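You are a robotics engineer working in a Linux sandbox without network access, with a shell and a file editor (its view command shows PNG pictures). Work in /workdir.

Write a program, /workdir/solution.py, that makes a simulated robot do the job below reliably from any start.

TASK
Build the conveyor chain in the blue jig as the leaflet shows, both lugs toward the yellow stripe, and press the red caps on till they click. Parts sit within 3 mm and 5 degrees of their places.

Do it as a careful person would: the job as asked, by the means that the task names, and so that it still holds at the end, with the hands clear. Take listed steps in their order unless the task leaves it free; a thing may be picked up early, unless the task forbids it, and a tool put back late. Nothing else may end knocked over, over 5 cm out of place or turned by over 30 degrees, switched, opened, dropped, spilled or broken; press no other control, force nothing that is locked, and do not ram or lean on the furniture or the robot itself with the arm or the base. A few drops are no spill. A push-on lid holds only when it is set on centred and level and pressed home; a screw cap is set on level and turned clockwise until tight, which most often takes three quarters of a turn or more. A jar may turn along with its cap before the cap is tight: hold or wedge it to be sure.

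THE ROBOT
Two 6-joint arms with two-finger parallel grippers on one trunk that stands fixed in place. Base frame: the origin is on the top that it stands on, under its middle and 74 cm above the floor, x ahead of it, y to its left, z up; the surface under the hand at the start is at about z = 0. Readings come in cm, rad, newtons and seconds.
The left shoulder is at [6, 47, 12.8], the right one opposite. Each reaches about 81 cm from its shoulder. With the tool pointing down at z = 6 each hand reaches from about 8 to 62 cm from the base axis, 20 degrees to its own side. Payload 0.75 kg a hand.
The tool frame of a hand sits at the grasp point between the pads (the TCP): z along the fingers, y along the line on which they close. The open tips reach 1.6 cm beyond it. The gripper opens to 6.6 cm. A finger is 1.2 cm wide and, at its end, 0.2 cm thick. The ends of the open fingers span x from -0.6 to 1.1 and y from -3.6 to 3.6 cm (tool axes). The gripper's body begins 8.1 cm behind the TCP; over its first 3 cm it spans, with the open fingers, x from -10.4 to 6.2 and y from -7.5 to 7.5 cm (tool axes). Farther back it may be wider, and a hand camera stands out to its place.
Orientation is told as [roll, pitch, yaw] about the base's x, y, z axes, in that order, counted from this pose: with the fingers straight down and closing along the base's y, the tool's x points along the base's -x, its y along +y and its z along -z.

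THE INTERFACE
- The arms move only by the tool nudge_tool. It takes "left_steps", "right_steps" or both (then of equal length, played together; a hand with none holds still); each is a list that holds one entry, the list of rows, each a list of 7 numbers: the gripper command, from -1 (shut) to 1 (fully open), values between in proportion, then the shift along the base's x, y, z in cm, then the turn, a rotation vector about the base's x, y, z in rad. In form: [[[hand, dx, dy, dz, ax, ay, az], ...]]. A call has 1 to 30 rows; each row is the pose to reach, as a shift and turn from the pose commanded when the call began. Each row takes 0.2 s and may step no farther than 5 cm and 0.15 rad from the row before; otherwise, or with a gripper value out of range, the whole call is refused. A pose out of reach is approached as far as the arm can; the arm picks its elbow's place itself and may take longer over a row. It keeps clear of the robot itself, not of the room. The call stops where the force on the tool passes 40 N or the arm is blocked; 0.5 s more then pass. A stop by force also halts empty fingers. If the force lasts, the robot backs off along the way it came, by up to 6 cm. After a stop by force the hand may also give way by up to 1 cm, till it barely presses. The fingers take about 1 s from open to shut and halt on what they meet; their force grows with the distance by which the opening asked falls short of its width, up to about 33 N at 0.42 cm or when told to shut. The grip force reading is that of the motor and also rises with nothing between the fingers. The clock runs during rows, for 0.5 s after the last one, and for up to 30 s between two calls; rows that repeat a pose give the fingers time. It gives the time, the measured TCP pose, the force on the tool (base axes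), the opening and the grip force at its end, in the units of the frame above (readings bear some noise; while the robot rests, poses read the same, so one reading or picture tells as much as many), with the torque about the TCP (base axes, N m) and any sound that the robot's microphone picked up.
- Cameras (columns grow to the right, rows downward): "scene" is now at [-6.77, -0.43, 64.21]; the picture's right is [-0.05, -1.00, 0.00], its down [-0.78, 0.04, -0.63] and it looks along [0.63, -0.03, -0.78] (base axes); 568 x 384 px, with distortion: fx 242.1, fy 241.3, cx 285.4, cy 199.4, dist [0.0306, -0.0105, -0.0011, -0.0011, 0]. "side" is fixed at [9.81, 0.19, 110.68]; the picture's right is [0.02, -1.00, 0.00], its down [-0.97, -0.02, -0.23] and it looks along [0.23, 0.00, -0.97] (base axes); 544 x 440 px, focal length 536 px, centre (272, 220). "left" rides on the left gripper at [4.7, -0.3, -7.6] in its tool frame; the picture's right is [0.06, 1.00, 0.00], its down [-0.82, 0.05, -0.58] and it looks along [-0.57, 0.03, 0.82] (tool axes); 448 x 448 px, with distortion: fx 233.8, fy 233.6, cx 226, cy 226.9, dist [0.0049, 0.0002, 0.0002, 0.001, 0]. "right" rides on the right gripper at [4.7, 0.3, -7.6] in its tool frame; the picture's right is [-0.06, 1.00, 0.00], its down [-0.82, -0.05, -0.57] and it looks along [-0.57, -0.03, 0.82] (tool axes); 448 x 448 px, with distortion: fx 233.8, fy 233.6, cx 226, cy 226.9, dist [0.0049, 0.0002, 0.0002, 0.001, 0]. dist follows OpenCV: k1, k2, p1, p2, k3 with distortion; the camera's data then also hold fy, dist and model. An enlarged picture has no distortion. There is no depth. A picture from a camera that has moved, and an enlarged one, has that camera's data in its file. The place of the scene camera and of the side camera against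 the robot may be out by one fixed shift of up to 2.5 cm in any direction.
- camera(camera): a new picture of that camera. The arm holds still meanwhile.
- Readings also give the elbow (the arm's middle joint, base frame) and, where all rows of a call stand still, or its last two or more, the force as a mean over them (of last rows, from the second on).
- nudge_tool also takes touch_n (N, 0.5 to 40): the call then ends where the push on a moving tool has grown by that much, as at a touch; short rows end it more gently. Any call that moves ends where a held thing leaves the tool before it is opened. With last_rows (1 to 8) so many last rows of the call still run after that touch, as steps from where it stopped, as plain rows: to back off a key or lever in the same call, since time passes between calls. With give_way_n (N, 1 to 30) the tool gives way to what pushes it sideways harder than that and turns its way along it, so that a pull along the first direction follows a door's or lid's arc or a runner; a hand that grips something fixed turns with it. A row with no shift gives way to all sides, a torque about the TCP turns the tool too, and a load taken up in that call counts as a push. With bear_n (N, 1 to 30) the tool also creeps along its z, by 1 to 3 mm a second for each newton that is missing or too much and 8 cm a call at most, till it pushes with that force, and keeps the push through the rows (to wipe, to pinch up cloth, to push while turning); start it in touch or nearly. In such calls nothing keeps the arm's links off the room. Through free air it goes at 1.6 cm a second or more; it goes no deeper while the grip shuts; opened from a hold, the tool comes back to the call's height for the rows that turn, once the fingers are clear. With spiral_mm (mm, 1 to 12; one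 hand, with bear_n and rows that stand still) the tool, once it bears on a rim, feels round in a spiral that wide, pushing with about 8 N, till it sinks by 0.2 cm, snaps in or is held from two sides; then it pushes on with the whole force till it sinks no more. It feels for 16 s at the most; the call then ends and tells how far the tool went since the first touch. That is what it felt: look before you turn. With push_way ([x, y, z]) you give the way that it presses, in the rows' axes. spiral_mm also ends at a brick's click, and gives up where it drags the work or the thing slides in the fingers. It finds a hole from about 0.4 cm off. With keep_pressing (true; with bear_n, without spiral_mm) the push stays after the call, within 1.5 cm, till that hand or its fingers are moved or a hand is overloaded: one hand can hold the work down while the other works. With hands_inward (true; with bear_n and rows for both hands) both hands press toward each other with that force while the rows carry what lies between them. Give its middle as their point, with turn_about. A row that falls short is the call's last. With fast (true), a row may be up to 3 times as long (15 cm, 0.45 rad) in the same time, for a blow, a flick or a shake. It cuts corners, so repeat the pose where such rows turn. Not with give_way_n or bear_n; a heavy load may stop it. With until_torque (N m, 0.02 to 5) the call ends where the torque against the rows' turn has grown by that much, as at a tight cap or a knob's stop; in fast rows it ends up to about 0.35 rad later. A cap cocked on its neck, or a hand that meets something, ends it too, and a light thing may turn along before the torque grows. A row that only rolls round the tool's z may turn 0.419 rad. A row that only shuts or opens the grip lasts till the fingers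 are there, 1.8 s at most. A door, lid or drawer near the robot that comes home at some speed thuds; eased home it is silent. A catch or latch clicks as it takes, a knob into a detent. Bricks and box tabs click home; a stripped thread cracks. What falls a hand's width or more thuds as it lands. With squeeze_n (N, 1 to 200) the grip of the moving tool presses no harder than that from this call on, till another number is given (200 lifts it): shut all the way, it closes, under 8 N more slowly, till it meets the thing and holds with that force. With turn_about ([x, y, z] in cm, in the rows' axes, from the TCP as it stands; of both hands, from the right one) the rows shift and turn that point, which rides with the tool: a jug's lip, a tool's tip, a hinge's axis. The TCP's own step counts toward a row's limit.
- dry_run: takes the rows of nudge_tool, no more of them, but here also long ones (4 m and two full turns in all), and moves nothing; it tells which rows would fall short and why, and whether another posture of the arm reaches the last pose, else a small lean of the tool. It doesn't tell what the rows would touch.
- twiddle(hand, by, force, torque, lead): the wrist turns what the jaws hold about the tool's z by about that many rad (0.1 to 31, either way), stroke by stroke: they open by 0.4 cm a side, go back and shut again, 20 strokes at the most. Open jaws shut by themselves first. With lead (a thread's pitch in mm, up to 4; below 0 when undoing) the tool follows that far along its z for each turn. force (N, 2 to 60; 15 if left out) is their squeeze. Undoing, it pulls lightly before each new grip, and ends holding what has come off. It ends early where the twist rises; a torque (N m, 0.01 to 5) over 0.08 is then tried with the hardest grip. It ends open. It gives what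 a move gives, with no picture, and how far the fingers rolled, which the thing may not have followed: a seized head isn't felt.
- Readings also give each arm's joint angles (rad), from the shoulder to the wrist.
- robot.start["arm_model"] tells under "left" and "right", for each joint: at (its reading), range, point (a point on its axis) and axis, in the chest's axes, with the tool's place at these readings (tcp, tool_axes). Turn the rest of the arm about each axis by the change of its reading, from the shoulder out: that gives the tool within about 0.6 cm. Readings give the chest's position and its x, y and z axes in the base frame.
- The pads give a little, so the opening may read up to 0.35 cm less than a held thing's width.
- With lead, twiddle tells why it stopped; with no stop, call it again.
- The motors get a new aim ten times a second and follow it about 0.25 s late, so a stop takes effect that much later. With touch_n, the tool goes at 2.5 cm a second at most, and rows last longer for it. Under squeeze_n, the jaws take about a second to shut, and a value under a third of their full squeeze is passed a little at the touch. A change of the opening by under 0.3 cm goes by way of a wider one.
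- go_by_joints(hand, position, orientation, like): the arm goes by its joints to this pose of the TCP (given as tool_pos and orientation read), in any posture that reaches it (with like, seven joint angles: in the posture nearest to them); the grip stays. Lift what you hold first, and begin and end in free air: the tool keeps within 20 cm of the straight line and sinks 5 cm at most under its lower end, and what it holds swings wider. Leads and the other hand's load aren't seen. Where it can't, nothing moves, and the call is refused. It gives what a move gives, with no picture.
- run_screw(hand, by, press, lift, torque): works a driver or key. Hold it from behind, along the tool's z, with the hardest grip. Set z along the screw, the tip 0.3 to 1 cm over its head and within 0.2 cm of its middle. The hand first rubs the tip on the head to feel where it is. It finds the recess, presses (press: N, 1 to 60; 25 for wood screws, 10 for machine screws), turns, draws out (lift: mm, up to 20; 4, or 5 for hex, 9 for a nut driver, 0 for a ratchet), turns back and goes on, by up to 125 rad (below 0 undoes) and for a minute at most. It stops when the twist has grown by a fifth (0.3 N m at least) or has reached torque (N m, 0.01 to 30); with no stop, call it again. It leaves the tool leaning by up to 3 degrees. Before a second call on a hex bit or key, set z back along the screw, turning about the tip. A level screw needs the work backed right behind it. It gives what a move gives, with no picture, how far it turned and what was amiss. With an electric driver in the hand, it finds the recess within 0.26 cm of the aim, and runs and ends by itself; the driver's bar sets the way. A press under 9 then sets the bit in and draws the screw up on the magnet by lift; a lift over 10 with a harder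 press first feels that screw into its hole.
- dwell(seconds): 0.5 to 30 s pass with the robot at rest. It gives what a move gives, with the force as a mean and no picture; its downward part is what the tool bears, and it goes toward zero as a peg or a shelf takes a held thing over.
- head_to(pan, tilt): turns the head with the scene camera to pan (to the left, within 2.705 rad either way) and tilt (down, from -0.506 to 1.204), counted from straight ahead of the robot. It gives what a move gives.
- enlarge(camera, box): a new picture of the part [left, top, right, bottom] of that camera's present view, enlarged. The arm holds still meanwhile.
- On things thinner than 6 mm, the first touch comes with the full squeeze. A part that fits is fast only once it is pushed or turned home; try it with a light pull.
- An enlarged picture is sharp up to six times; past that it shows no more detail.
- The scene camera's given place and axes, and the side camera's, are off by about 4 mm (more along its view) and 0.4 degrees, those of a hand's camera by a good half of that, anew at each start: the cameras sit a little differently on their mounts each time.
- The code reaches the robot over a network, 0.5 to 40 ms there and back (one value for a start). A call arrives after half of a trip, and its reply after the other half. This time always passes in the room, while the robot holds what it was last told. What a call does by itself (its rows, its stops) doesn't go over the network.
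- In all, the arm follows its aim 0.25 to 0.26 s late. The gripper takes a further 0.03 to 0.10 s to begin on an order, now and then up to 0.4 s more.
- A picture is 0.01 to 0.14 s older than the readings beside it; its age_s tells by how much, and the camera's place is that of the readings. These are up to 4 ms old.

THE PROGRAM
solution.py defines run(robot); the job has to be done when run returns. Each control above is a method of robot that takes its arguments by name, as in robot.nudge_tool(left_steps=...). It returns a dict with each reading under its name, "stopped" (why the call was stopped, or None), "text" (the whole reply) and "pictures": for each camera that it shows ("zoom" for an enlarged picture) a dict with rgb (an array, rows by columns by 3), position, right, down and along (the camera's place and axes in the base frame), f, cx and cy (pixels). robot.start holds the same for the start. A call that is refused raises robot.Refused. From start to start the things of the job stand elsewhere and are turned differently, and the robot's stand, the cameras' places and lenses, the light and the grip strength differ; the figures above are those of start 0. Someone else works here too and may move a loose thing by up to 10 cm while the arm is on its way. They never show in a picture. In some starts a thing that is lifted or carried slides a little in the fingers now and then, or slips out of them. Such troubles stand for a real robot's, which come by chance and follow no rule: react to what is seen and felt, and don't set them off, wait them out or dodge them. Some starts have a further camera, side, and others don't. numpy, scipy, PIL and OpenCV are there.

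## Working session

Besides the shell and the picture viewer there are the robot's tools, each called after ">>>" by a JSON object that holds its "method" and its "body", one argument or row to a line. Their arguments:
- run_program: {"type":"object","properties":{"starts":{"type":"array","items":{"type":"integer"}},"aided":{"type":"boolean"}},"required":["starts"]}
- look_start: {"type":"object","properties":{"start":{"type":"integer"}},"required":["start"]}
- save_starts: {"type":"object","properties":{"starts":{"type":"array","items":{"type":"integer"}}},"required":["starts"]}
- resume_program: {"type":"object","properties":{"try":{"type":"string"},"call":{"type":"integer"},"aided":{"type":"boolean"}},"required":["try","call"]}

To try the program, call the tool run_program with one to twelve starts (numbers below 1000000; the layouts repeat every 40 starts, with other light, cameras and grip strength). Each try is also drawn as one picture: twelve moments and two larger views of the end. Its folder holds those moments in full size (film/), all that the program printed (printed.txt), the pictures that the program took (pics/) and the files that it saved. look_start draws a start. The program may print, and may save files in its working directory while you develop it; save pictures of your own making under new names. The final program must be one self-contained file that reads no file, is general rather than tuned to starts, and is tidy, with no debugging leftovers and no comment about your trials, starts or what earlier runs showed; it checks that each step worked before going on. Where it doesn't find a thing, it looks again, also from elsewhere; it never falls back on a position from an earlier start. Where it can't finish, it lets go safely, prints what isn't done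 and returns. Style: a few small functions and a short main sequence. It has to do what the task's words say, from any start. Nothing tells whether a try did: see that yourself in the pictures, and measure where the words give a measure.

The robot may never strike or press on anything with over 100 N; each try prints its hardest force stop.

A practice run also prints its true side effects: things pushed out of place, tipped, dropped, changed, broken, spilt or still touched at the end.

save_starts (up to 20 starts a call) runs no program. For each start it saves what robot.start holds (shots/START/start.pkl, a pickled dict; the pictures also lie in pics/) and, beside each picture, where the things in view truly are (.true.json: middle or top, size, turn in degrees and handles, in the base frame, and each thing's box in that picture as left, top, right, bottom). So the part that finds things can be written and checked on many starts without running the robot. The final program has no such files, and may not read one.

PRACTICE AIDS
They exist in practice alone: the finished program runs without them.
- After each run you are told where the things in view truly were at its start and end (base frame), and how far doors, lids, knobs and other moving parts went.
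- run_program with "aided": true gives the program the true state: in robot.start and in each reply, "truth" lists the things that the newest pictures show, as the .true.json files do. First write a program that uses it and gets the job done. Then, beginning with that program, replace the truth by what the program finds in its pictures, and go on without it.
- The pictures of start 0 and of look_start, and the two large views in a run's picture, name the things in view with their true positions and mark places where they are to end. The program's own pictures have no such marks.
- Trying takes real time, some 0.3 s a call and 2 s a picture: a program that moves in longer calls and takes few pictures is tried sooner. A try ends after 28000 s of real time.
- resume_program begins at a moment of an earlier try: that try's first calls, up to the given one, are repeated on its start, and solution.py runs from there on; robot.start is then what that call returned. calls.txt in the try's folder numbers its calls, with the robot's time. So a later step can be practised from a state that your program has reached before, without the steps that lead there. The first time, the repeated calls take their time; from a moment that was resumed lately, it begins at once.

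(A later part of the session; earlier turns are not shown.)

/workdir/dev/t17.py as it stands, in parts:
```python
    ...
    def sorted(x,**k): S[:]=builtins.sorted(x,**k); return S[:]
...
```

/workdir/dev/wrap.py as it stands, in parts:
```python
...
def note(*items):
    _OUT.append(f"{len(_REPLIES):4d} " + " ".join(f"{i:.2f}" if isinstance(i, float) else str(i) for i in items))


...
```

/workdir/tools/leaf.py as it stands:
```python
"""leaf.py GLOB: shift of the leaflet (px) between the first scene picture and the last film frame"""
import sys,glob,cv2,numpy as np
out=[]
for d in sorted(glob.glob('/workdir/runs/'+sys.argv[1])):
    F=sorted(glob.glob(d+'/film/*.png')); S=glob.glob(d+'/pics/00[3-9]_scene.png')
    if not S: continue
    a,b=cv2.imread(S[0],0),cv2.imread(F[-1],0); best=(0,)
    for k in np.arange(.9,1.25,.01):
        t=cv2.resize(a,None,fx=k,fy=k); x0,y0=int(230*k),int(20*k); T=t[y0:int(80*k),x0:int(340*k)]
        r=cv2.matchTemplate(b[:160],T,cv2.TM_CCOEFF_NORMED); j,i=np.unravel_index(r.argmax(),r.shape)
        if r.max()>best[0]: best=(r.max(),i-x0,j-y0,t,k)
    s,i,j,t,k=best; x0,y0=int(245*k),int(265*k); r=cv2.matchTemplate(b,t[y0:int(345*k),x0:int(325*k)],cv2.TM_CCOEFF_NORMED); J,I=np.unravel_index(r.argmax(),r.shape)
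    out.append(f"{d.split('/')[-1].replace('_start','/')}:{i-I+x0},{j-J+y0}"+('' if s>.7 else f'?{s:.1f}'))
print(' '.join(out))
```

View /workdir/view/a.png

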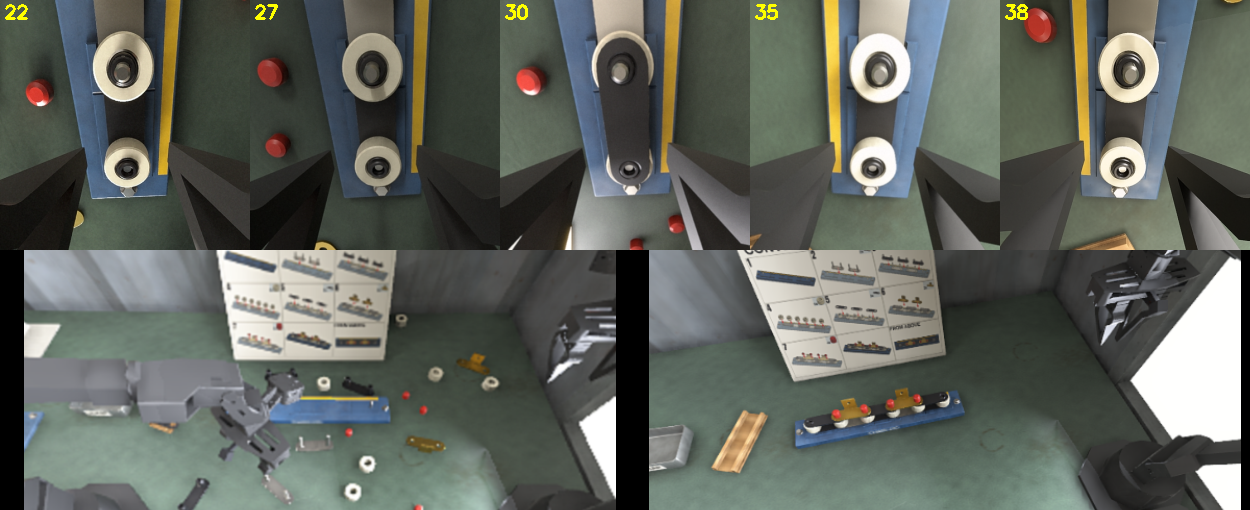

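>>> {"method": "run_program", "body": {
  "starts": [4021,4030,4032,4035,4037,4039,4026,4034,4020,4028,4018,4002]
}}

```text
start 4021: the program ran to its end; ended at 905 s after 603 calls; force stops 0; side effects: none; picture: runs/028_start4021/film.png
truly, at the start (base frame, cm): pin link middle [9.5, 7.2, 2.3], turned -140.0 degrees; lug plate middle [13.0, -30.5, 1.4], turned -85.0 degrees; pin link middle [13.0, 32.5, 2.3], turned 113.0 degrees; lug plate middle [19.2, -31.0, 1.4], turned -90.0 degrees; bush link middle [47.4, 26.9, 1.4], turned 25.0 degrees; inner plate middle [21.4, 33.3, 1.6], turned -83.0 degrees; bush link middle [29.7, -9.7, 1.4], turned 9.0 degrees; inner plate middle [27.4, 34.0, 1.6], turned -86.0 degrees; bush link middle [40.9, -29.1, 1.4], turned 104.0 degrees; inner plate middle [33.4, 34.6, 1.6], turned -83.0 degrees; chain roller middle [27.7, 6.7, 0.9], turned 151.0 degrees; chain roller middle [-7.0, -31.8, 0.9], turned -93.0 degrees; chain roller middle [-0.2, -10.0, 0.9], turned 167.0 degrees; chain roller middle [31.8, -37.4, 0.9], turned -172.0 degrees; chain roller middle [27.7, -22.8, 0.9], turned -96.0 degrees; chain roller middle [1.7, -29.9, 0.9], turned 83.0 degrees
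truly, at the end (base frame, cm): pin link middle [21.6, -7.3, 3.8], turned -90.0 degrees; lug plate middle [21.9, 5.4, 6.0], turned -90.0 degrees; pin link middle [21.5, 5.3, 3.8], turned 90.0 degrees; lug plate middle [22.1, -7.3, 6.0], turned -90.0 degrees; bush link middle [21.5, 11.6, 3.2], turned -90.0 degrees; inner plate middle [21.5, -13.6, 4.4], turned 89.0 degrees; bush link middle [21.5, -0.9, 3.3], turned -89.0 degrees; inner plate middle [21.5, -0.9, 4.4], turned -88.0 degrees; bush link middle [21.5, -13.6, 3.2], turned -91.0 degrees; inner plate middle [21.5, 11.6, 4.4], turned -90.0 degrees; chain roller middle [21.5, 14.7, 3.2], turned -102.0 degrees; chain roller middle [21.6, -10.5, 3.2], turned -153.0 degrees; chain roller middle [21.5, 8.5, 3.2], turned 138.0 degrees; chain roller middle [21.4, -16.8, 3.2], turned -97.0 degrees; chain roller middle [21.4, 2.2, 3.2], turned 54.0 degrees; chain roller middle [21.6, -4.1, 3.2], turned -110.0 degrees
The chain is built; 4 clicks of caps were heard.

start 4030: the program ran to its end; ended at 1269 s after 808 calls; force stops 0; side effects: none; picture: runs/028_start4030/film.png
truly, at the start (base frame, cm): pin link middle [26.3, 2.2, 2.3], turned 94.0 degrees; lug plate middle [52.2, -41.7, 1.4], turned -119.0 degrees; pin link middle [15.1, 10.2, 2.3], turned 48.0 degrees; lug plate middle [26.5, -24.4, 1.4], turned 77.0 degrees; bush link middle [13.3, 28.1, 1.4], turned -24.0 degrees; inner plate middle [32.6, 39.3, 1.6], turned -110.0 degrees; bush link middle [48.0, 11.5, 1.4], turned 94.0 degrees; inner plate middle [38.2, 37.2, 1.6], turned -113.0 degrees; bush link middle [44.0, -9.2, 1.4], turned 64.0 degrees; inner plate middle [43.7, 35.0, 1.6], turned -110.0 degrees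; chain roller middle [44.9, -0.1, 0.9], turned -57.0 degrees; chain roller middle [48.3, -30.3, 0.9], turned -114.0 degrees; chain roller middle [69.7, -23.5, 0.9], turned 73.0 degrees; chain roller middle [14.1, -6.4, 0.9], turned -97.0 degrees; chain roller middle [21.0, -10.0, 0.9], turned 139.0 degrees; chain roller middle [44.7, -44.0, 0.9], turned -1.0 degrees
truly, at the end (base frame, cm): pin link middle [36.5, -2.3, 3.8], turned 90.0 degrees; lug plate middle [37.0, -2.3, 6.0], turned -89.0 degrees; pin link middle [36.5, 10.3, 3.8], turned -90.0 degrees; lug plate middle [37.0, 10.4, 6.0], turned -89.0 degrees; bush link middle [36.5, 16.6, 3.2], turned 90.0 degrees; inner plate middle [36.5, 16.6, 4.4], turned -90.0 degrees; bush link middle [36.5, 4.1, 3.3], turned 89.0 degrees; inner plate middle [36.5, 4.0, 4.4], turned -91.0 degrees; bush link middle [36.5, -8.6, 3.2], turned 90.0 degrees; inner plate middle [36.6, -8.6, 4.4], turned 89.0 degrees; chain roller middle [36.5, 19.8, 3.2], turned 166.0 degrees; chain roller middle [36.6, -5.4, 3.2], turned -130.0 degrees; chain roller middle [36.5, 0.9, 3.2], turned 58.0 degrees; chain roller middle [36.4, 13.5, 3.2], turned 114.0 degrees; chain roller middle [36.6, 7.2, 3.2], turned 153.0 degrees; chain roller middle [36.5, -11.7, 3.2], turned -169.0 degrees
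The chain is built; 4 clicks of caps were heard.

start 4032: the program ran to its end; ended at 967 s after 624 calls; force stops 0; side effects: none; picture: runs/028_start4032/film.png
truly, at the start (base frame, cm): pin link middle [13.4, -15.0, 2.3], turned 37.0 degrees; lug plate middle [8.1, -28.2, 1.4], turned 24.0 degrees; pin link middle [37.5, 36.9, 2.3], turned 76.0 degrees; lug plate middle [25.5, -30.6, 1.4], turned -104.0 degrees; bush link middle [26.9, 8.8, 1.4], turned 85.0 degrees; inner plate middle [12.6, 32.6, 1.6], turned -88.0 degrees; bush link middle [7.6, 20.5, 1.4], turned 0.0 degrees; inner plate middle [18.6, 32.7, 1.6], turned -91.0 degrees; bush link middle [42.7, -25.8, 1.4], turned -70.0 degrees; inner plate middle [24.6, 32.8, 1.6], turned -88.0 degrees; chain roller middle [20.4, -41.0, 0.9], turned -86.0 degrees; chain roller middle [34.3, -17.7, 0.9], turned -60.0 degrees; chain roller middle [26.9, -5.5, 0.9], turned 85.0 degrees; chain roller middle [33.0, -8.7, 0.9], turned -151.0 degrees; chain roller middle [49.9, -28.5, 0.9], turned -127.0 degrees; chain roller middle [40.5, -37.9, 0.9], turned -91.0 degrees
truly, at the end (base frame, cm): pin link middle [21.4, -2.3, 3.8], turned -90.0 degrees; lug plate middle [22.0, 10.4, 6.0], turned -90.0 degrees; pin link middle [21.4, 10.4, 3.8], turned 90.0 degrees; lug plate middle [22.0, -2.3, 6.0], turned -90.0 degrees; bush link middle [21.4, 4.0, 3.3], turned -90.0 degrees; inner plate middle [21.5, -8.6, 4.4], turned 90.0 degrees; bush link middle [21.5, 16.6, 3.2], turned -90.0 degrees; inner plate middle [21.4, 4.0, 4.4], turned -90.0 degrees; bush link middle [21.5, -8.6, 3.2], turned -90.0 degrees; inner plate middle [21.5, 16.6, 4.4], turned 90.0 degrees; chain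 roller middle [21.5, -11.7, 3.2], turned -25.0 degrees; chain roller middle [21.4, 7.2, 3.2], turned -31.0 degrees; chain roller middle [21.5, 19.7, 3.2], turned 10.0 degrees; chain roller middle [21.4, 13.5, 3.2], turned 56.0 degrees; chain roller middle [21.4, 0.9, 3.2], turned 157.0 degrees; chain roller middle [21.5, -5.5, 3.2], turned -92.0 degrees
The chain is built; 4 clicks of caps were heard.

start 4035: the program ran to its end; ended at 1279 s after 771 calls; force stops 0; side effects: none; picture: runs/028_start4035/film.png
truly, at the start (base frame, cm): pin link middle [27.3, 4.7, 2.3], turned -171.0 degrees; lug plate middle [43.7, -29.0, 1.4], turned 124.0 degrees; pin link middle [23.2, 12.9, 2.3], turned -151.0 degrees; lug plate middle [12.5, -9.7, 1.4], turned -127.0 degrees; bush link middle [48.0, 16.2, 1.4], turned -48.0 degrees; inner plate middle [46.3, 34.1, 1.6], turned -59.0 degrees; bush link middle [29.6, 39.0, 1.4], turned 175.0 degrees; inner plate middle [51.5, 37.1, 1.6], turned -62.0 degrees; bush link middle [49.3, 3.8, 1.4], turned 104.0 degrees; inner plate middle [56.7, 40.1, 1.6], turned -59.0 degrees; chain roller middle [42.2, 0.7, 0.9], turned 88.0 degrees; chain roller middle [24.7, -18.6, 0.9], turned -22.0 degrees; chain roller middle [44.3, -40.8, 0.9], turned -107.0 degrees; chain roller middle [58.2, -35.1, 0.9], turned -138.0 degrees; chain roller middle [43.9, -19.2, 0.9], turned 166.0 degrees; chain roller middle [36.8, -40.6, 0.9], turned 163.0 degrees
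truly, at the end (base frame, cm): pin link middle [36.5, -2.3, 3.8], turned -90.0 degrees; lug plate middle [37.0, -2.3, 6.0], turned -91.0 degrees; pin link middle [36.5, 10.4, 3.8], turned -89.0 degrees; lug plate middle [37.0, 10.3, 6.0], turned -89.0 degrees; bush link middle [36.5, 4.0, 3.3], turned -91.0 degrees; inner plate middle [36.5, -8.6, 4.4], turned 90.0 degrees; bush link middle [36.5, 16.6, 3.2], turned 90.0 degrees; inner plate middle [36.5, 4.0, 4.4], turned -90.0 degrees; bush link middle [36.5, -8.6, 3.2], turned -89.0 degrees; inner plate middle [36.4, 16.6, 4.4], turned 90.0 degrees; chain roller middle [36.5, 19.8, 3.2], turned 27.0 degrees; chain roller middle [36.5, 13.5, 3.2], turned 53.0 degrees; chain roller middle [36.5, -11.8, 3.2], turned -107.0 degrees; chain roller middle [36.5, 0.9, 3.2], turned -91.0 degrees; chain roller middle [36.6, 7.2, 3.2], turned -59.0 degrees; chain roller middle [36.5, -5.4, 3.2], turned 148.0 degrees
Looking again, as the pin link is not seen where it should be.
The chain is built; 4 clicks of caps were heard.

start 4037: the program ran to its end; ended at 1008 s after 652 calls; force stops 0; side effects: none; picture: runs/028_start4037/film.png
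truly, at the start (base frame, cm): pin link middle [18.1, 23.1, 2.3], turned 47.0 degrees; lug plate middle [23.6, -24.0, 1.4], turned 64.0 degrees; pin link middle [24.9, 37.2, 2.3], turned 159.0 degrees; lug plate middle [16.9, -1.2, 1.4], turned 12.0 degrees; bush link middle [39.3, 16.9, 1.4], turned -96.0 degrees; inner plate middle [36.0, 30.7, 1.6], turned -109.0 degrees; bush link middle [39.5, 0.4, 1.4], turned -62.0 degrees; inner plate middle [41.6, 28.7, 1.6], turned -112.0 degrees; bush link middle [40.1, -14.2, 1.4], turned 169.0 degrees; inner plate middle [47.3, 26.7, 1.6], turned -109.0 degrees; chain roller middle [48.5, -44.9, 0.9], turned -176.0 degrees; chain roller middle [35.7, -26.3, 0.9], turned -71.0 degrees; chain roller middle [48.9, -34.2, 0.9], turned 18.0 degrees; chain roller middle [22.9, -40.2, 0.9], turned 108.0 degrees; chain roller middle [13.5, -15.2, 0.9], turned -80.0 degrees; chain roller middle [1.4, -26.7, 0.9], turned -125.0 degrees
truly, at the end (base frame, cm): pin link middle [31.5, -7.3, 3.8], turned -90.0 degrees; lug plate middle [32.0, -7.3, 6.0], turned -90.0 degrees; pin link middle [31.5, 5.3, 3.8], turned -90.0 degrees; lug plate middle [32.0, 5.3, 6.0], turned -90.0 degrees; bush link middle [31.5, 11.6, 3.2], turned 90.0 degrees; inner plate middle [31.5, 11.5, 4.4], turned -90.0 degrees; bush link middle [31.5, -1.0, 3.3], turned -90.0 degrees; inner plate middle [31.5, -1.0, 4.4], turned -90.0 degrees; bush link middle [31.5, -13.6, 3.2], turned 90.0 degrees; inner plate middle [31.4, -13.6, 4.4], turned -90.0 degrees; chain roller middle [31.5, -16.8, 3.2], turned -12.0 degrees; chain roller middle [31.5, 8.4, 3.2], turned 153.0 degrees; chain roller middle [31.5, -4.1, 3.2], turned 7.0 degrees; chain roller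 middle [31.5, -10.4, 3.2], turned 166.0 degrees; chain roller middle [31.5, 14.7, 3.2], turned -171.0 degrees; chain roller middle [31.5, 2.2, 3.2], turned 56.0 degrees
The chain is built; 4 clicks of caps were heard.

start 4039: the program ran to its end; ended at 1077 s after 656 calls; force stops 0; side effects: none; picture: runs/028_start4039/film.png
truly, at the start (base frame, cm): pin link middle [18.7, 4.2, 2.3], turned -141.0 degrees; lug plate middle [26.1, -21.7, 1.4], turned 89.0 degrees; pin link middle [8.9, 15.4, 2.3], turned -116.0 degrees; lug plate middle [65.9, -28.9, 1.4], turned -150.0 degrees; bush link middle [55.8, 34.9, 1.4], turned 44.0 degrees; inner plate middle [34.0, 41.9, 1.6], turned -126.0 degrees; bush link middle [20.7, 13.5, 1.4], turned -161.0 degrees; inner plate middle [38.8, 38.3, 1.6], turned -129.0 degrees; bush link middle [47.1, 4.6, 1.4], turned 30.0 degrees; inner plate middle [43.6, 34.7, 1.6], turned -126.0 degrees; chain roller middle [42.9, -15.1, 0.9], turned 128.0 degrees; chain roller middle [26.6, 1.8, 0.9], turned -97.0 degrees; chain roller middle [31.5, -38.8, 0.9], turned 41.0 degrees; chain roller middle [56.0, -39.2, 0.9], turned 142.0 degrees; chain roller middle [17.1, -3.4, 0.9], turned 10.0 degrees; chain roller middle [44.1, -36.6, 0.9], turned -39.0 degrees
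truly, at the end (base frame, cm): pin link middle [36.5, -2.4, 3.8], turned -90.0 degrees; lug plate middle [37.0, 10.3, 6.0], turned -91.0 degrees; pin link middle [36.5, 10.3, 3.8], turned -90.0 degrees; lug plate middle [37.0, -2.3, 6.0], turned -90.0 degrees; bush link middle [36.5, 16.6, 3.2], turned -90.0 degrees; inner plate middle [36.4, 16.6, 4.4], turned -90.0 degrees; bush link middle [36.4, 4.0, 3.3], turned 90.0 degrees; inner plate middle [36.5, 4.0, 4.4], turned -90.0 degrees; bush link middle [36.5, -8.6, 3.2], turned -90.0 degrees; inner plate middle [36.5, -8.6, 4.4], turned -90.0 degrees; chain roller middle [36.5, 7.2, 3.2], turned 37.0 degrees; chain roller middle [36.5, 19.8, 3.2], turned 128.0 degrees; chain roller middle [36.4, -5.5, 3.2], turned -50.0 degrees; chain roller middle [36.5, -11.8, 3.2], turned 142.0 degrees; chain roller middle [36.4, 13.5, 3.2], turned -125.0 degrees; chain roller middle [36.5, 0.9, 3.2], turned -130.0 degrees
The chain is built; 4 clicks of caps were heard.

start 4026: the program ran to its end; ended at 1048 s after 647 calls; force stops 0; side effects: none; picture: runs/028_start4026/film.png
truly, at the start (base frame, cm): pin link middle [42.3, 8.6, 2.3], turned 80.0 degrees; lug plate middle [13.9, -26.7, 1.4], turned 44.0 degrees; pin link middle [29.7, 20.5, 2.3], turned 117.0 degrees; lug plate middle [22.8, -42.7, 1.4], turned -12.0 degrees; bush link middle [17.8, 27.2, 1.4], turned 99.0 degrees; inner plate middle [37.4, 23.3, 1.6], turned -73.0 degrees; bush link middle [28.9, -13.0, 1.4], turned -78.0 degrees; inner plate middle [43.2, 25.0, 1.6], turned -76.0 degrees; bush link middle [45.6, -3.9, 1.4], turned -131.0 degrees; inner plate middle [48.9, 26.6, 1.6], turned -73.0 degrees; chain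 roller middle [34.0, -29.1, 0.9], turned -178.0 degrees; chain roller middle [63.6, -43.9, 0.9], turned 98.0 degrees; chain roller middle [51.5, -29.3, 0.9], turned 39.0 degrees; chain roller middle [49.2, -36.1, 0.9], turned -106.0 degrees; chain roller middle [14.5, -16.5, 0.9], turned -52.0 degrees; chain roller middle [48.1, -51.6, 0.9], turned -10.0 degrees
truly, at the end (base frame, cm): pin link middle [36.5, -12.3, 3.8], turned -90.0 degrees; lug plate middle [37.0, 0.3, 6.0], turned -91.0 degrees; pin link middle [36.5, 0.3, 3.8], turned -90.0 degrees; lug plate middle [37.0, -12.3, 6.0], turned -90.0 degrees; bush link middle [36.5, 6.6, 3.2], turned -90.0 degrees; inner plate middle [36.6, -18.6, 4.4], turned 90.0 degrees; bush link middle [36.5, -18.6, 3.2], turned 90.0 degrees; inner plate middle [36.4, -6.0, 4.4], turned 91.0 degrees; bush link middle [36.5, -6.0, 3.3], turned -89.0 degrees; inner plate middle [36.5, 6.6, 4.4], turned -90.0 degrees; chain roller middle [36.5, 3.4, 3.2], turned -44.0 degrees; chain roller middle [36.5, -15.4, 3.2], turned 25.0 degrees; chain roller middle [36.5, -2.9, 3.2], turned 54.0 degrees; chain roller middle [36.5, -9.2, 3.2], turned 14.0 degrees; chain roller middle [36.5, 9.7, 3.2], turned -114.0 degrees; chain roller middle [36.6, -21.7, 3.2], turned 140.0 degrees
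The chain is built; 4 clicks of caps were heard.

start 4034: the program ran to its end; ended at 1054 s after 696 calls; force stops 0; side effects: none; picture: runs/028_start4034/film.png
truly, at the start (base frame, cm): pin link middle [26.5, -3.3, 2.3], turned 89.0 degrees; lug plate middle [27.5, -30.1, 1.4], turned -27.0 degrees; pin link middle [24.3, 46.4, 2.3], turned 22.0 degrees; lug plate middle [44.4, -47.5, 1.4], turned -33.0 degrees; bush link middle [47.3, 16.5, 1.4], turned 49.0 degrees; inner plate middle [39.6, 34.1, 1.6], turned -102.0 degrees; bush link middle [44.8, 4.3, 1.4], turned -168.0 degrees; inner plate middle [45.4, 32.7, 1.6], turned -105.0 degrees; bush link middle [46.5, -3.9, 1.4], turned 166.0 degrees; inner plate middle [51.3, 31.4, 1.6], turned -102.0 degrees; chain roller middle [44.3, -10.6, 0.9], turned -166.0 degrees; chain roller middle [20.2, -19.1, 0.9], turned 41.0 degrees; chain roller middle [35.2, -19.2, 0.9], turned -57.0 degrees; chain roller middle [25.2, 5.3, 0.9], turned 88.0 degrees; chain roller middle [61.2, -31.5, 0.9], turned -103.0 degrees; chain roller middle [48.7, -23.4, 0.9], turned -62.0 degrees
truly, at the end (base frame, cm): pin link middle [36.5, -2.3, 3.8], turned 91.0 degrees; lug plate middle [37.0, 10.4, 6.0], turned -90.0 degrees; pin link middle [36.5, 10.4, 3.8], turned -91.0 degrees; lug plate middle [37.0, -2.3, 6.0], turned -90.0 degrees; bush link middle [36.5, 16.6, 3.2], turned 90.0 degrees; inner plate middle [36.5, 16.6, 4.4], turned -90.0 degrees; bush link middle [36.5, 4.1, 3.3], turned -90.0 degrees; inner plate middle [36.4, 4.0, 4.4], turned -90.0 degrees; bush link middle [36.5, -8.6, 3.2], turned -90.0 degrees; inner plate middle [36.5, -8.6, 4.4], turned -90.0 degrees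; chain roller middle [36.5, 13.5, 3.2], turned 119.0 degrees; chain roller middle [36.4, 0.9, 3.2], turned -111.0 degrees; chain roller middle [36.5, 7.2, 3.2], turned -117.0 degrees; chain roller middle [36.5, 19.8, 3.2], turned 150.0 degrees; chain roller middle [36.6, -11.7, 3.2], turned 7.0 degrees; chain roller middle [36.5, -5.4, 3.2], turned 101.0 degrees
Looking again, as the inner plate slipped out of the fingers.
The chain is built; 4 clicks of caps were heard.

start 4020: the program ran to its end; ended at 1206 s after 764 calls; force stops 0; side effects: none; picture: runs/028_start4020/film.png
truly, at the start (base frame, cm): pin link middle [18.1, 9.1, 2.3], turned -172.0 degrees; lug plate middle [44.9, -2.0, 1.4], turned 101.0 degrees; pin link middle [17.5, 34.0, 2.3], turned 125.0 degrees; lug plate middle [56.6, -30.1, 1.4], turned 52.0 degrees; bush link middle [42.0, 14.5, 1.4], turned -97.0 degrees; inner plate middle [40.8, 40.3, 1.6], turned -118.0 degrees; bush link middle [49.6, 12.3, 1.4], turned -85.0 degrees; inner plate middle [46.1, 37.4, 1.6], turned -121.0 degrees; bush link middle [43.9, -18.0, 1.4], turned -179.0 degrees; inner plate middle [51.3, 34.5, 1.6], turned -118.0 degrees; chain roller middle [29.9, -16.7, 0.9], turned -39.0 degrees; chain roller middle [37.0, -33.6, 0.9], turned -74.0 degrees; chain roller middle [20.9, -37.7, 0.9], turned -130.0 degrees; chain roller middle [18.2, -21.6, 0.9], turned -135.0 degrees; chain roller middle [38.3, -26.8, 0.9], turned -170.0 degrees; chain roller middle [43.9, -41.5, 0.9], turned -118.0 degrees
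truly, at the end (base frame, cm): pin link middle [36.5, -2.4, 3.8], turned 90.0 degrees; lug plate middle [37.0, 10.3, 6.0], turned -91.0 degrees; pin link middle [36.5, 10.3, 3.8], turned 89.0 degrees; lug plate middle [37.0, -2.4, 6.0], turned -91.0 degrees; bush link middle [36.5, 16.6, 3.2], turned -90.0 degrees; inner plate middle [36.5, 16.6, 4.4], turned -89.0 degrees; bush link middle [36.5, 4.0, 3.3], turned -90.0 degrees; inner plate middle [36.5, 4.0, 4.4], turned -90.0 degrees; bush link middle [36.5, -8.6, 3.2], turned -90.0 degrees; inner plate middle [36.5, -8.6, 4.4], turned -90.0 degrees; chain roller middle [36.4, 19.7, 3.2], turned -158.0 degrees; chain roller middle [36.5, 0.8, 3.2], turned -179.0 degrees; chain roller middle [36.5, -5.5, 3.2], turned 112.0 degrees; chain roller middle [36.5, 13.5, 3.2], turned 76.0 degrees; chain roller middle [36.5, 7.1, 3.2], turned 86.0 degrees; chain roller middle [36.5, -11.8, 3.2], turned -151.0 degrees
The chain is built; 4 clicks of caps were heard.

start 4028: the program ran to its end; ended at 1194 s after 726 calls; force stops 0; side effects: none; picture: runs/028_start4028/film.png
truly, at the start (base frame, cm): pin link middle [28.5, 0.0, 2.3], turned -39.0 degrees; lug plate middle [33.2, -30.8, 1.4], turned -174.0 degrees; pin link middle [17.0, 18.4, 2.3], turned -9.0 degrees; lug plate middle [44.7, -47.0, 1.4], turned -45.0 degrees; bush link middle [43.7, 22.9, 1.4], turned -102.0 degrees; inner plate middle [33.5, 36.5, 1.6], turned -62.0 degrees; bush link middle [45.8, 12.2, 1.4], turned 18.0 degrees; inner plate middle [38.9, 39.2, 1.6], turned -65.0 degrees; bush link middle [47.2, 1.8, 1.4], turned -94.0 degrees; inner plate middle [44.3, 41.8, 1.6], turned -62.0 degrees; chain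 roller middle [48.2, -12.3, 0.9], turned 59.0 degrees; chain roller middle [35.1, -38.6, 0.9], turned -27.0 degrees; chain roller middle [29.8, -22.9, 0.9], turned -97.0 degrees; chain roller middle [13.0, -2.6, 0.9], turned -51.0 degrees; chain roller middle [45.4, -21.0, 0.9], turned -65.0 degrees; chain roller middle [63.9, -20.9, 0.9], turned 41.0 degrees
truly, at the end (base frame, cm): pin link middle [36.4, -2.3, 3.8], turned 90.0 degrees; lug plate middle [36.9, 10.4, 6.0], turned -90.0 degrees; pin link middle [36.4, 10.4, 3.8], turned -90.0 degrees; lug plate middle [36.9, -2.3, 6.0], turned -90.0 degrees; bush link middle [36.5, 16.6, 3.2], turned -90.0 degrees; inner plate middle [36.5, -8.6, 4.4], turned 90.0 degrees; bush link middle [36.4, 4.0, 3.3], turned -90.0 degrees; inner plate middle [36.5, 4.0, 4.4], turned 90.0 degrees; bush link middle [36.5, -8.6, 3.2], turned -89.0 degrees; inner plate middle [36.5, 16.7, 4.4], turned 90.0 degrees; chain roller middle [36.4, 13.5, 3.2], turned -91.0 degrees; chain roller middle [36.5, -11.8, 3.2], turned 137.0 degrees; chain roller middle [36.4, -5.5, 3.2], turned -173.0 degrees; chain roller middle [36.4, 19.8, 3.2], turned 24.0 degrees; chain roller middle [36.5, 0.9, 3.2], turned 144.0 degrees; chain roller middle [36.4, 7.2, 3.2], turned 26.0 degrees
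Looking again, as the bush link is not seen where it should be.
The chain is built; 4 clicks of caps were heard.

start 4018: the program ran to its end; ended at 1140 s after 739 calls; force stops 0; side effects: none; picture: runs/028_start4018/film.png
truly, at the start (base frame, cm): pin link middle [35.0, -5.0, 2.3], turned 165.0 degrees; lug plate middle [19.5, -26.2, 1.4], turned 74.0 degrees; pin link middle [11.2, 5.6, 2.3], turned -75.0 degrees; lug plate middle [49.6, -42.5, 1.4], turned 17.0 degrees; bush link middle [7.4, 20.0, 1.4], turned -155.0 degrees; inner plate middle [28.1, 26.0, 1.6], turned -76.0 degrees; bush link middle [36.0, 3.7, 1.4], turned 17.0 degrees; inner plate middle [34.0, 27.3, 1.6], turned -79.0 degrees; bush link middle [34.4, -16.0, 1.4], turned 114.0 degrees; inner plate middle [39.8, 28.7, 1.6], turned -76.0 degrees; chain roller middle [9.1, -14.9, 0.9], turned 71.0 degrees; chain roller middle [18.1, -46.3, 0.9], turned 160.0 degrees; chain roller middle [34.5, -26.6, 0.9], turned 96.0 degrees; chain roller middle [28.1, -40.6, 0.9], turned 145.0 degrees; chain roller middle [5.0, -34.1, 0.9], turned 142.0 degrees; chain roller middle [31.9, -49.1, 0.9], turned -132.0 degrees
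truly, at the end (base frame, cm): pin link middle [26.5, -12.3, 3.8], turned -90.0 degrees; lug plate middle [27.0, 0.3, 6.0], turned -90.0 degrees; pin link middle [26.5, 0.3, 3.8], turned -90.0 degrees; lug plate middle [27.0, -12.3, 6.0], turned -90.0 degrees; bush link middle [26.5, 6.6, 3.2], turned 91.0 degrees; inner plate middle [26.5, -18.6, 4.4], turned 89.0 degrees; bush link middle [26.5, -6.0, 3.3], turned -91.0 degrees; inner plate middle [26.5, -6.0, 4.4], turned 89.0 degrees; bush link middle [26.5, -18.6, 3.2], turned -90.0 degrees; inner plate middle [26.5, 6.6, 4.4], turned -89.0 degrees; chain roller middle [26.4, 9.8, 3.2], turned -124.0 degrees; chain roller middle [26.5, -15.5, 3.2], turned 175.0 degrees; chain roller middle [26.5, 3.4, 3.2], turned -40.0 degrees; chain roller middle [26.5, -9.1, 3.2], turned -141.0 degrees; chain roller middle [26.6, -2.9, 3.2], turned -158.0 degrees; chain roller middle [26.5, -21.8, 3.2], turned -43.0 degrees
Looking again, as the bush link is not seen where it should be.
The chain is built; 4 clicks of caps were heard.

start 4002: the program ran to its end; ended at 1187 s after 751 calls; force stops 0; side effects: none; picture: runs/028_start4002/film.png
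truly, at the start (base frame, cm): pin link middle [22.7, 3.1, 2.3], turned -27.0 degrees; lug plate middle [25.1, -27.3, 1.4], turned 23.0 degrees; pin link middle [16.8, 28.4, 2.3], turned -27.0 degrees; lug plate middle [24.8, -44.4, 1.4], turned 149.0 degrees; bush link middle [12.9, 19.8, 1.4], turned -19.0 degrees; inner plate middle [39.6, 27.3, 1.6], turned -94.0 degrees; bush link middle [40.5, -2.2, 1.4], turned -16.0 degrees; inner plate middle [45.6, 26.8, 1.6], turned -97.0 degrees; bush link middle [49.7, -32.3, 1.4], turned -129.0 degrees; inner plate middle [51.5, 26.4, 1.6], turned -94.0 degrees; chain roller middle [37.8, -21.4, 0.9], turned 73.0 degrees; chain roller middle [34.7, -31.0, 0.9], turned -151.0 degrees; chain roller middle [42.1, -12.7, 0.9], turned 62.0 degrees; chain roller middle [16.6, -30.9, 0.9], turned 85.0 degrees; chain roller middle [23.1, -5.8, 0.9], turned -21.0 degrees; chain roller middle [47.7, -41.9, 0.9], turned -107.0 degrees
truly, at the end (base frame, cm): pin link middle [31.5, -7.3, 3.8], turned 90.0 degrees; lug plate middle [32.0, 5.3, 6.0], turned -90.0 degrees; pin link middle [31.5, 5.3, 3.8], turned 90.0 degrees; lug plate middle [32.1, -7.3, 6.0], turned -90.0 degrees; bush link middle [31.5, 11.6, 3.2], turned 91.0 degrees; inner plate middle [31.5, 11.6, 4.4], turned -89.0 degrees; bush link middle [31.5, -1.0, 3.3], turned 90.0 degrees; inner plate middle [31.5, -1.0, 4.4], turned -90.0 degrees; bush link middle [31.5, -13.6, 3.2], turned 89.0 degrees; inner plate middle [31.5, -13.6, 4.4], turned 89.0 degrees; chain roller middle [31.5, 2.1, 3.2], turned -15.0 degrees; chain roller middle [31.5, -10.5, 3.2], turned -47.0 degrees; chain roller middle [31.6, 8.5, 3.2], turned 72.0 degrees; chain roller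 middle [31.5, -4.1, 3.2], turned -67.0 degrees; chain roller middle [31.5, 14.7, 3.2], turned -81.0 degrees; chain roller middle [31.5, -16.8, 3.2], turned 134.0 degrees
The chain is built; 4 clicks of caps were heard.
```

```bash
cd /workdir; cmp solution.py keep/final027.py && echo same; grep -c "note(\|open(\|pickle\|truth" solution.py; python tools/leaf.py '028_start*'; cat runs/02[78]_start*/printed.txt | sort | uniq -c; python - <<'E'
import cv2,glob,numpy as np
T=[]
for d in sorted(glob.glob('runs/028_start*')):
    a=cv2.imread(sorted(glob.glob(d+'/film/*.png'))[-1])[80:250,170:440].copy()
    cv2.putText(a,d.split('start')[1],(4,18),0,.5,(0,255,255),1); T.append(a)
cv2.imwrite('view/a.png',np.vstack([np.hstack(T[i:i+4]) for i in (0,4,8)]))
E
```

```text
same
0
028/4002:0,-1 028/4018:0,0 028/4020:0,-1 028/4021:0,-1 028/4026:0,-1 028/4028:0,0 028/4030:0,-1 028/4032:0,-1 028/4034:0,0 028/4035:0,-1 028/4037:0,0 028/4039:0,-1
      4 Looking again, as the bush link is not seen where it should be.
      4 Looking again, as the inner plate slipped out of the fingers.
      2 Looking again, as the pin link is not seen where it should be.
     22 The chain is built; 4 clicks of caps were heard.
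```

View /workdir/view/a.png

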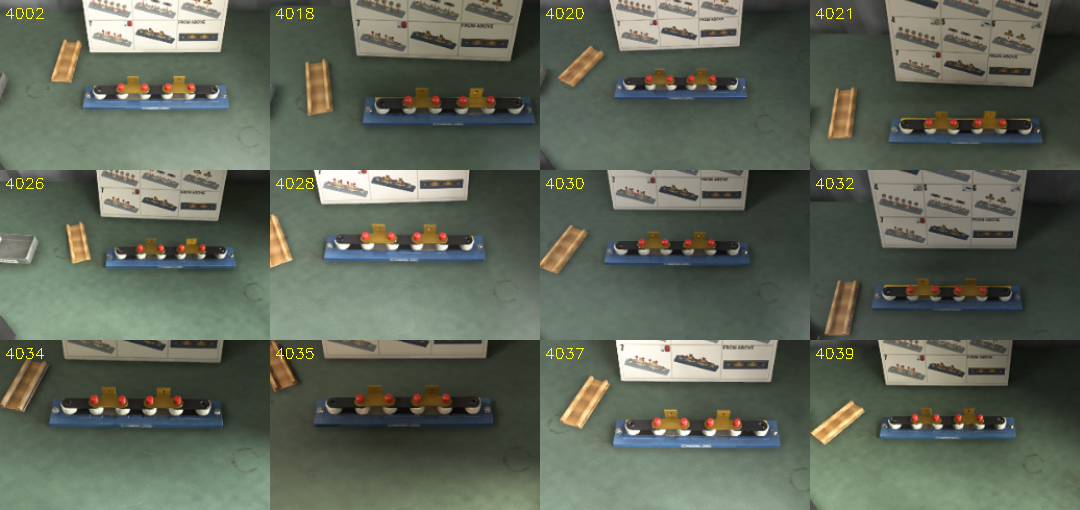

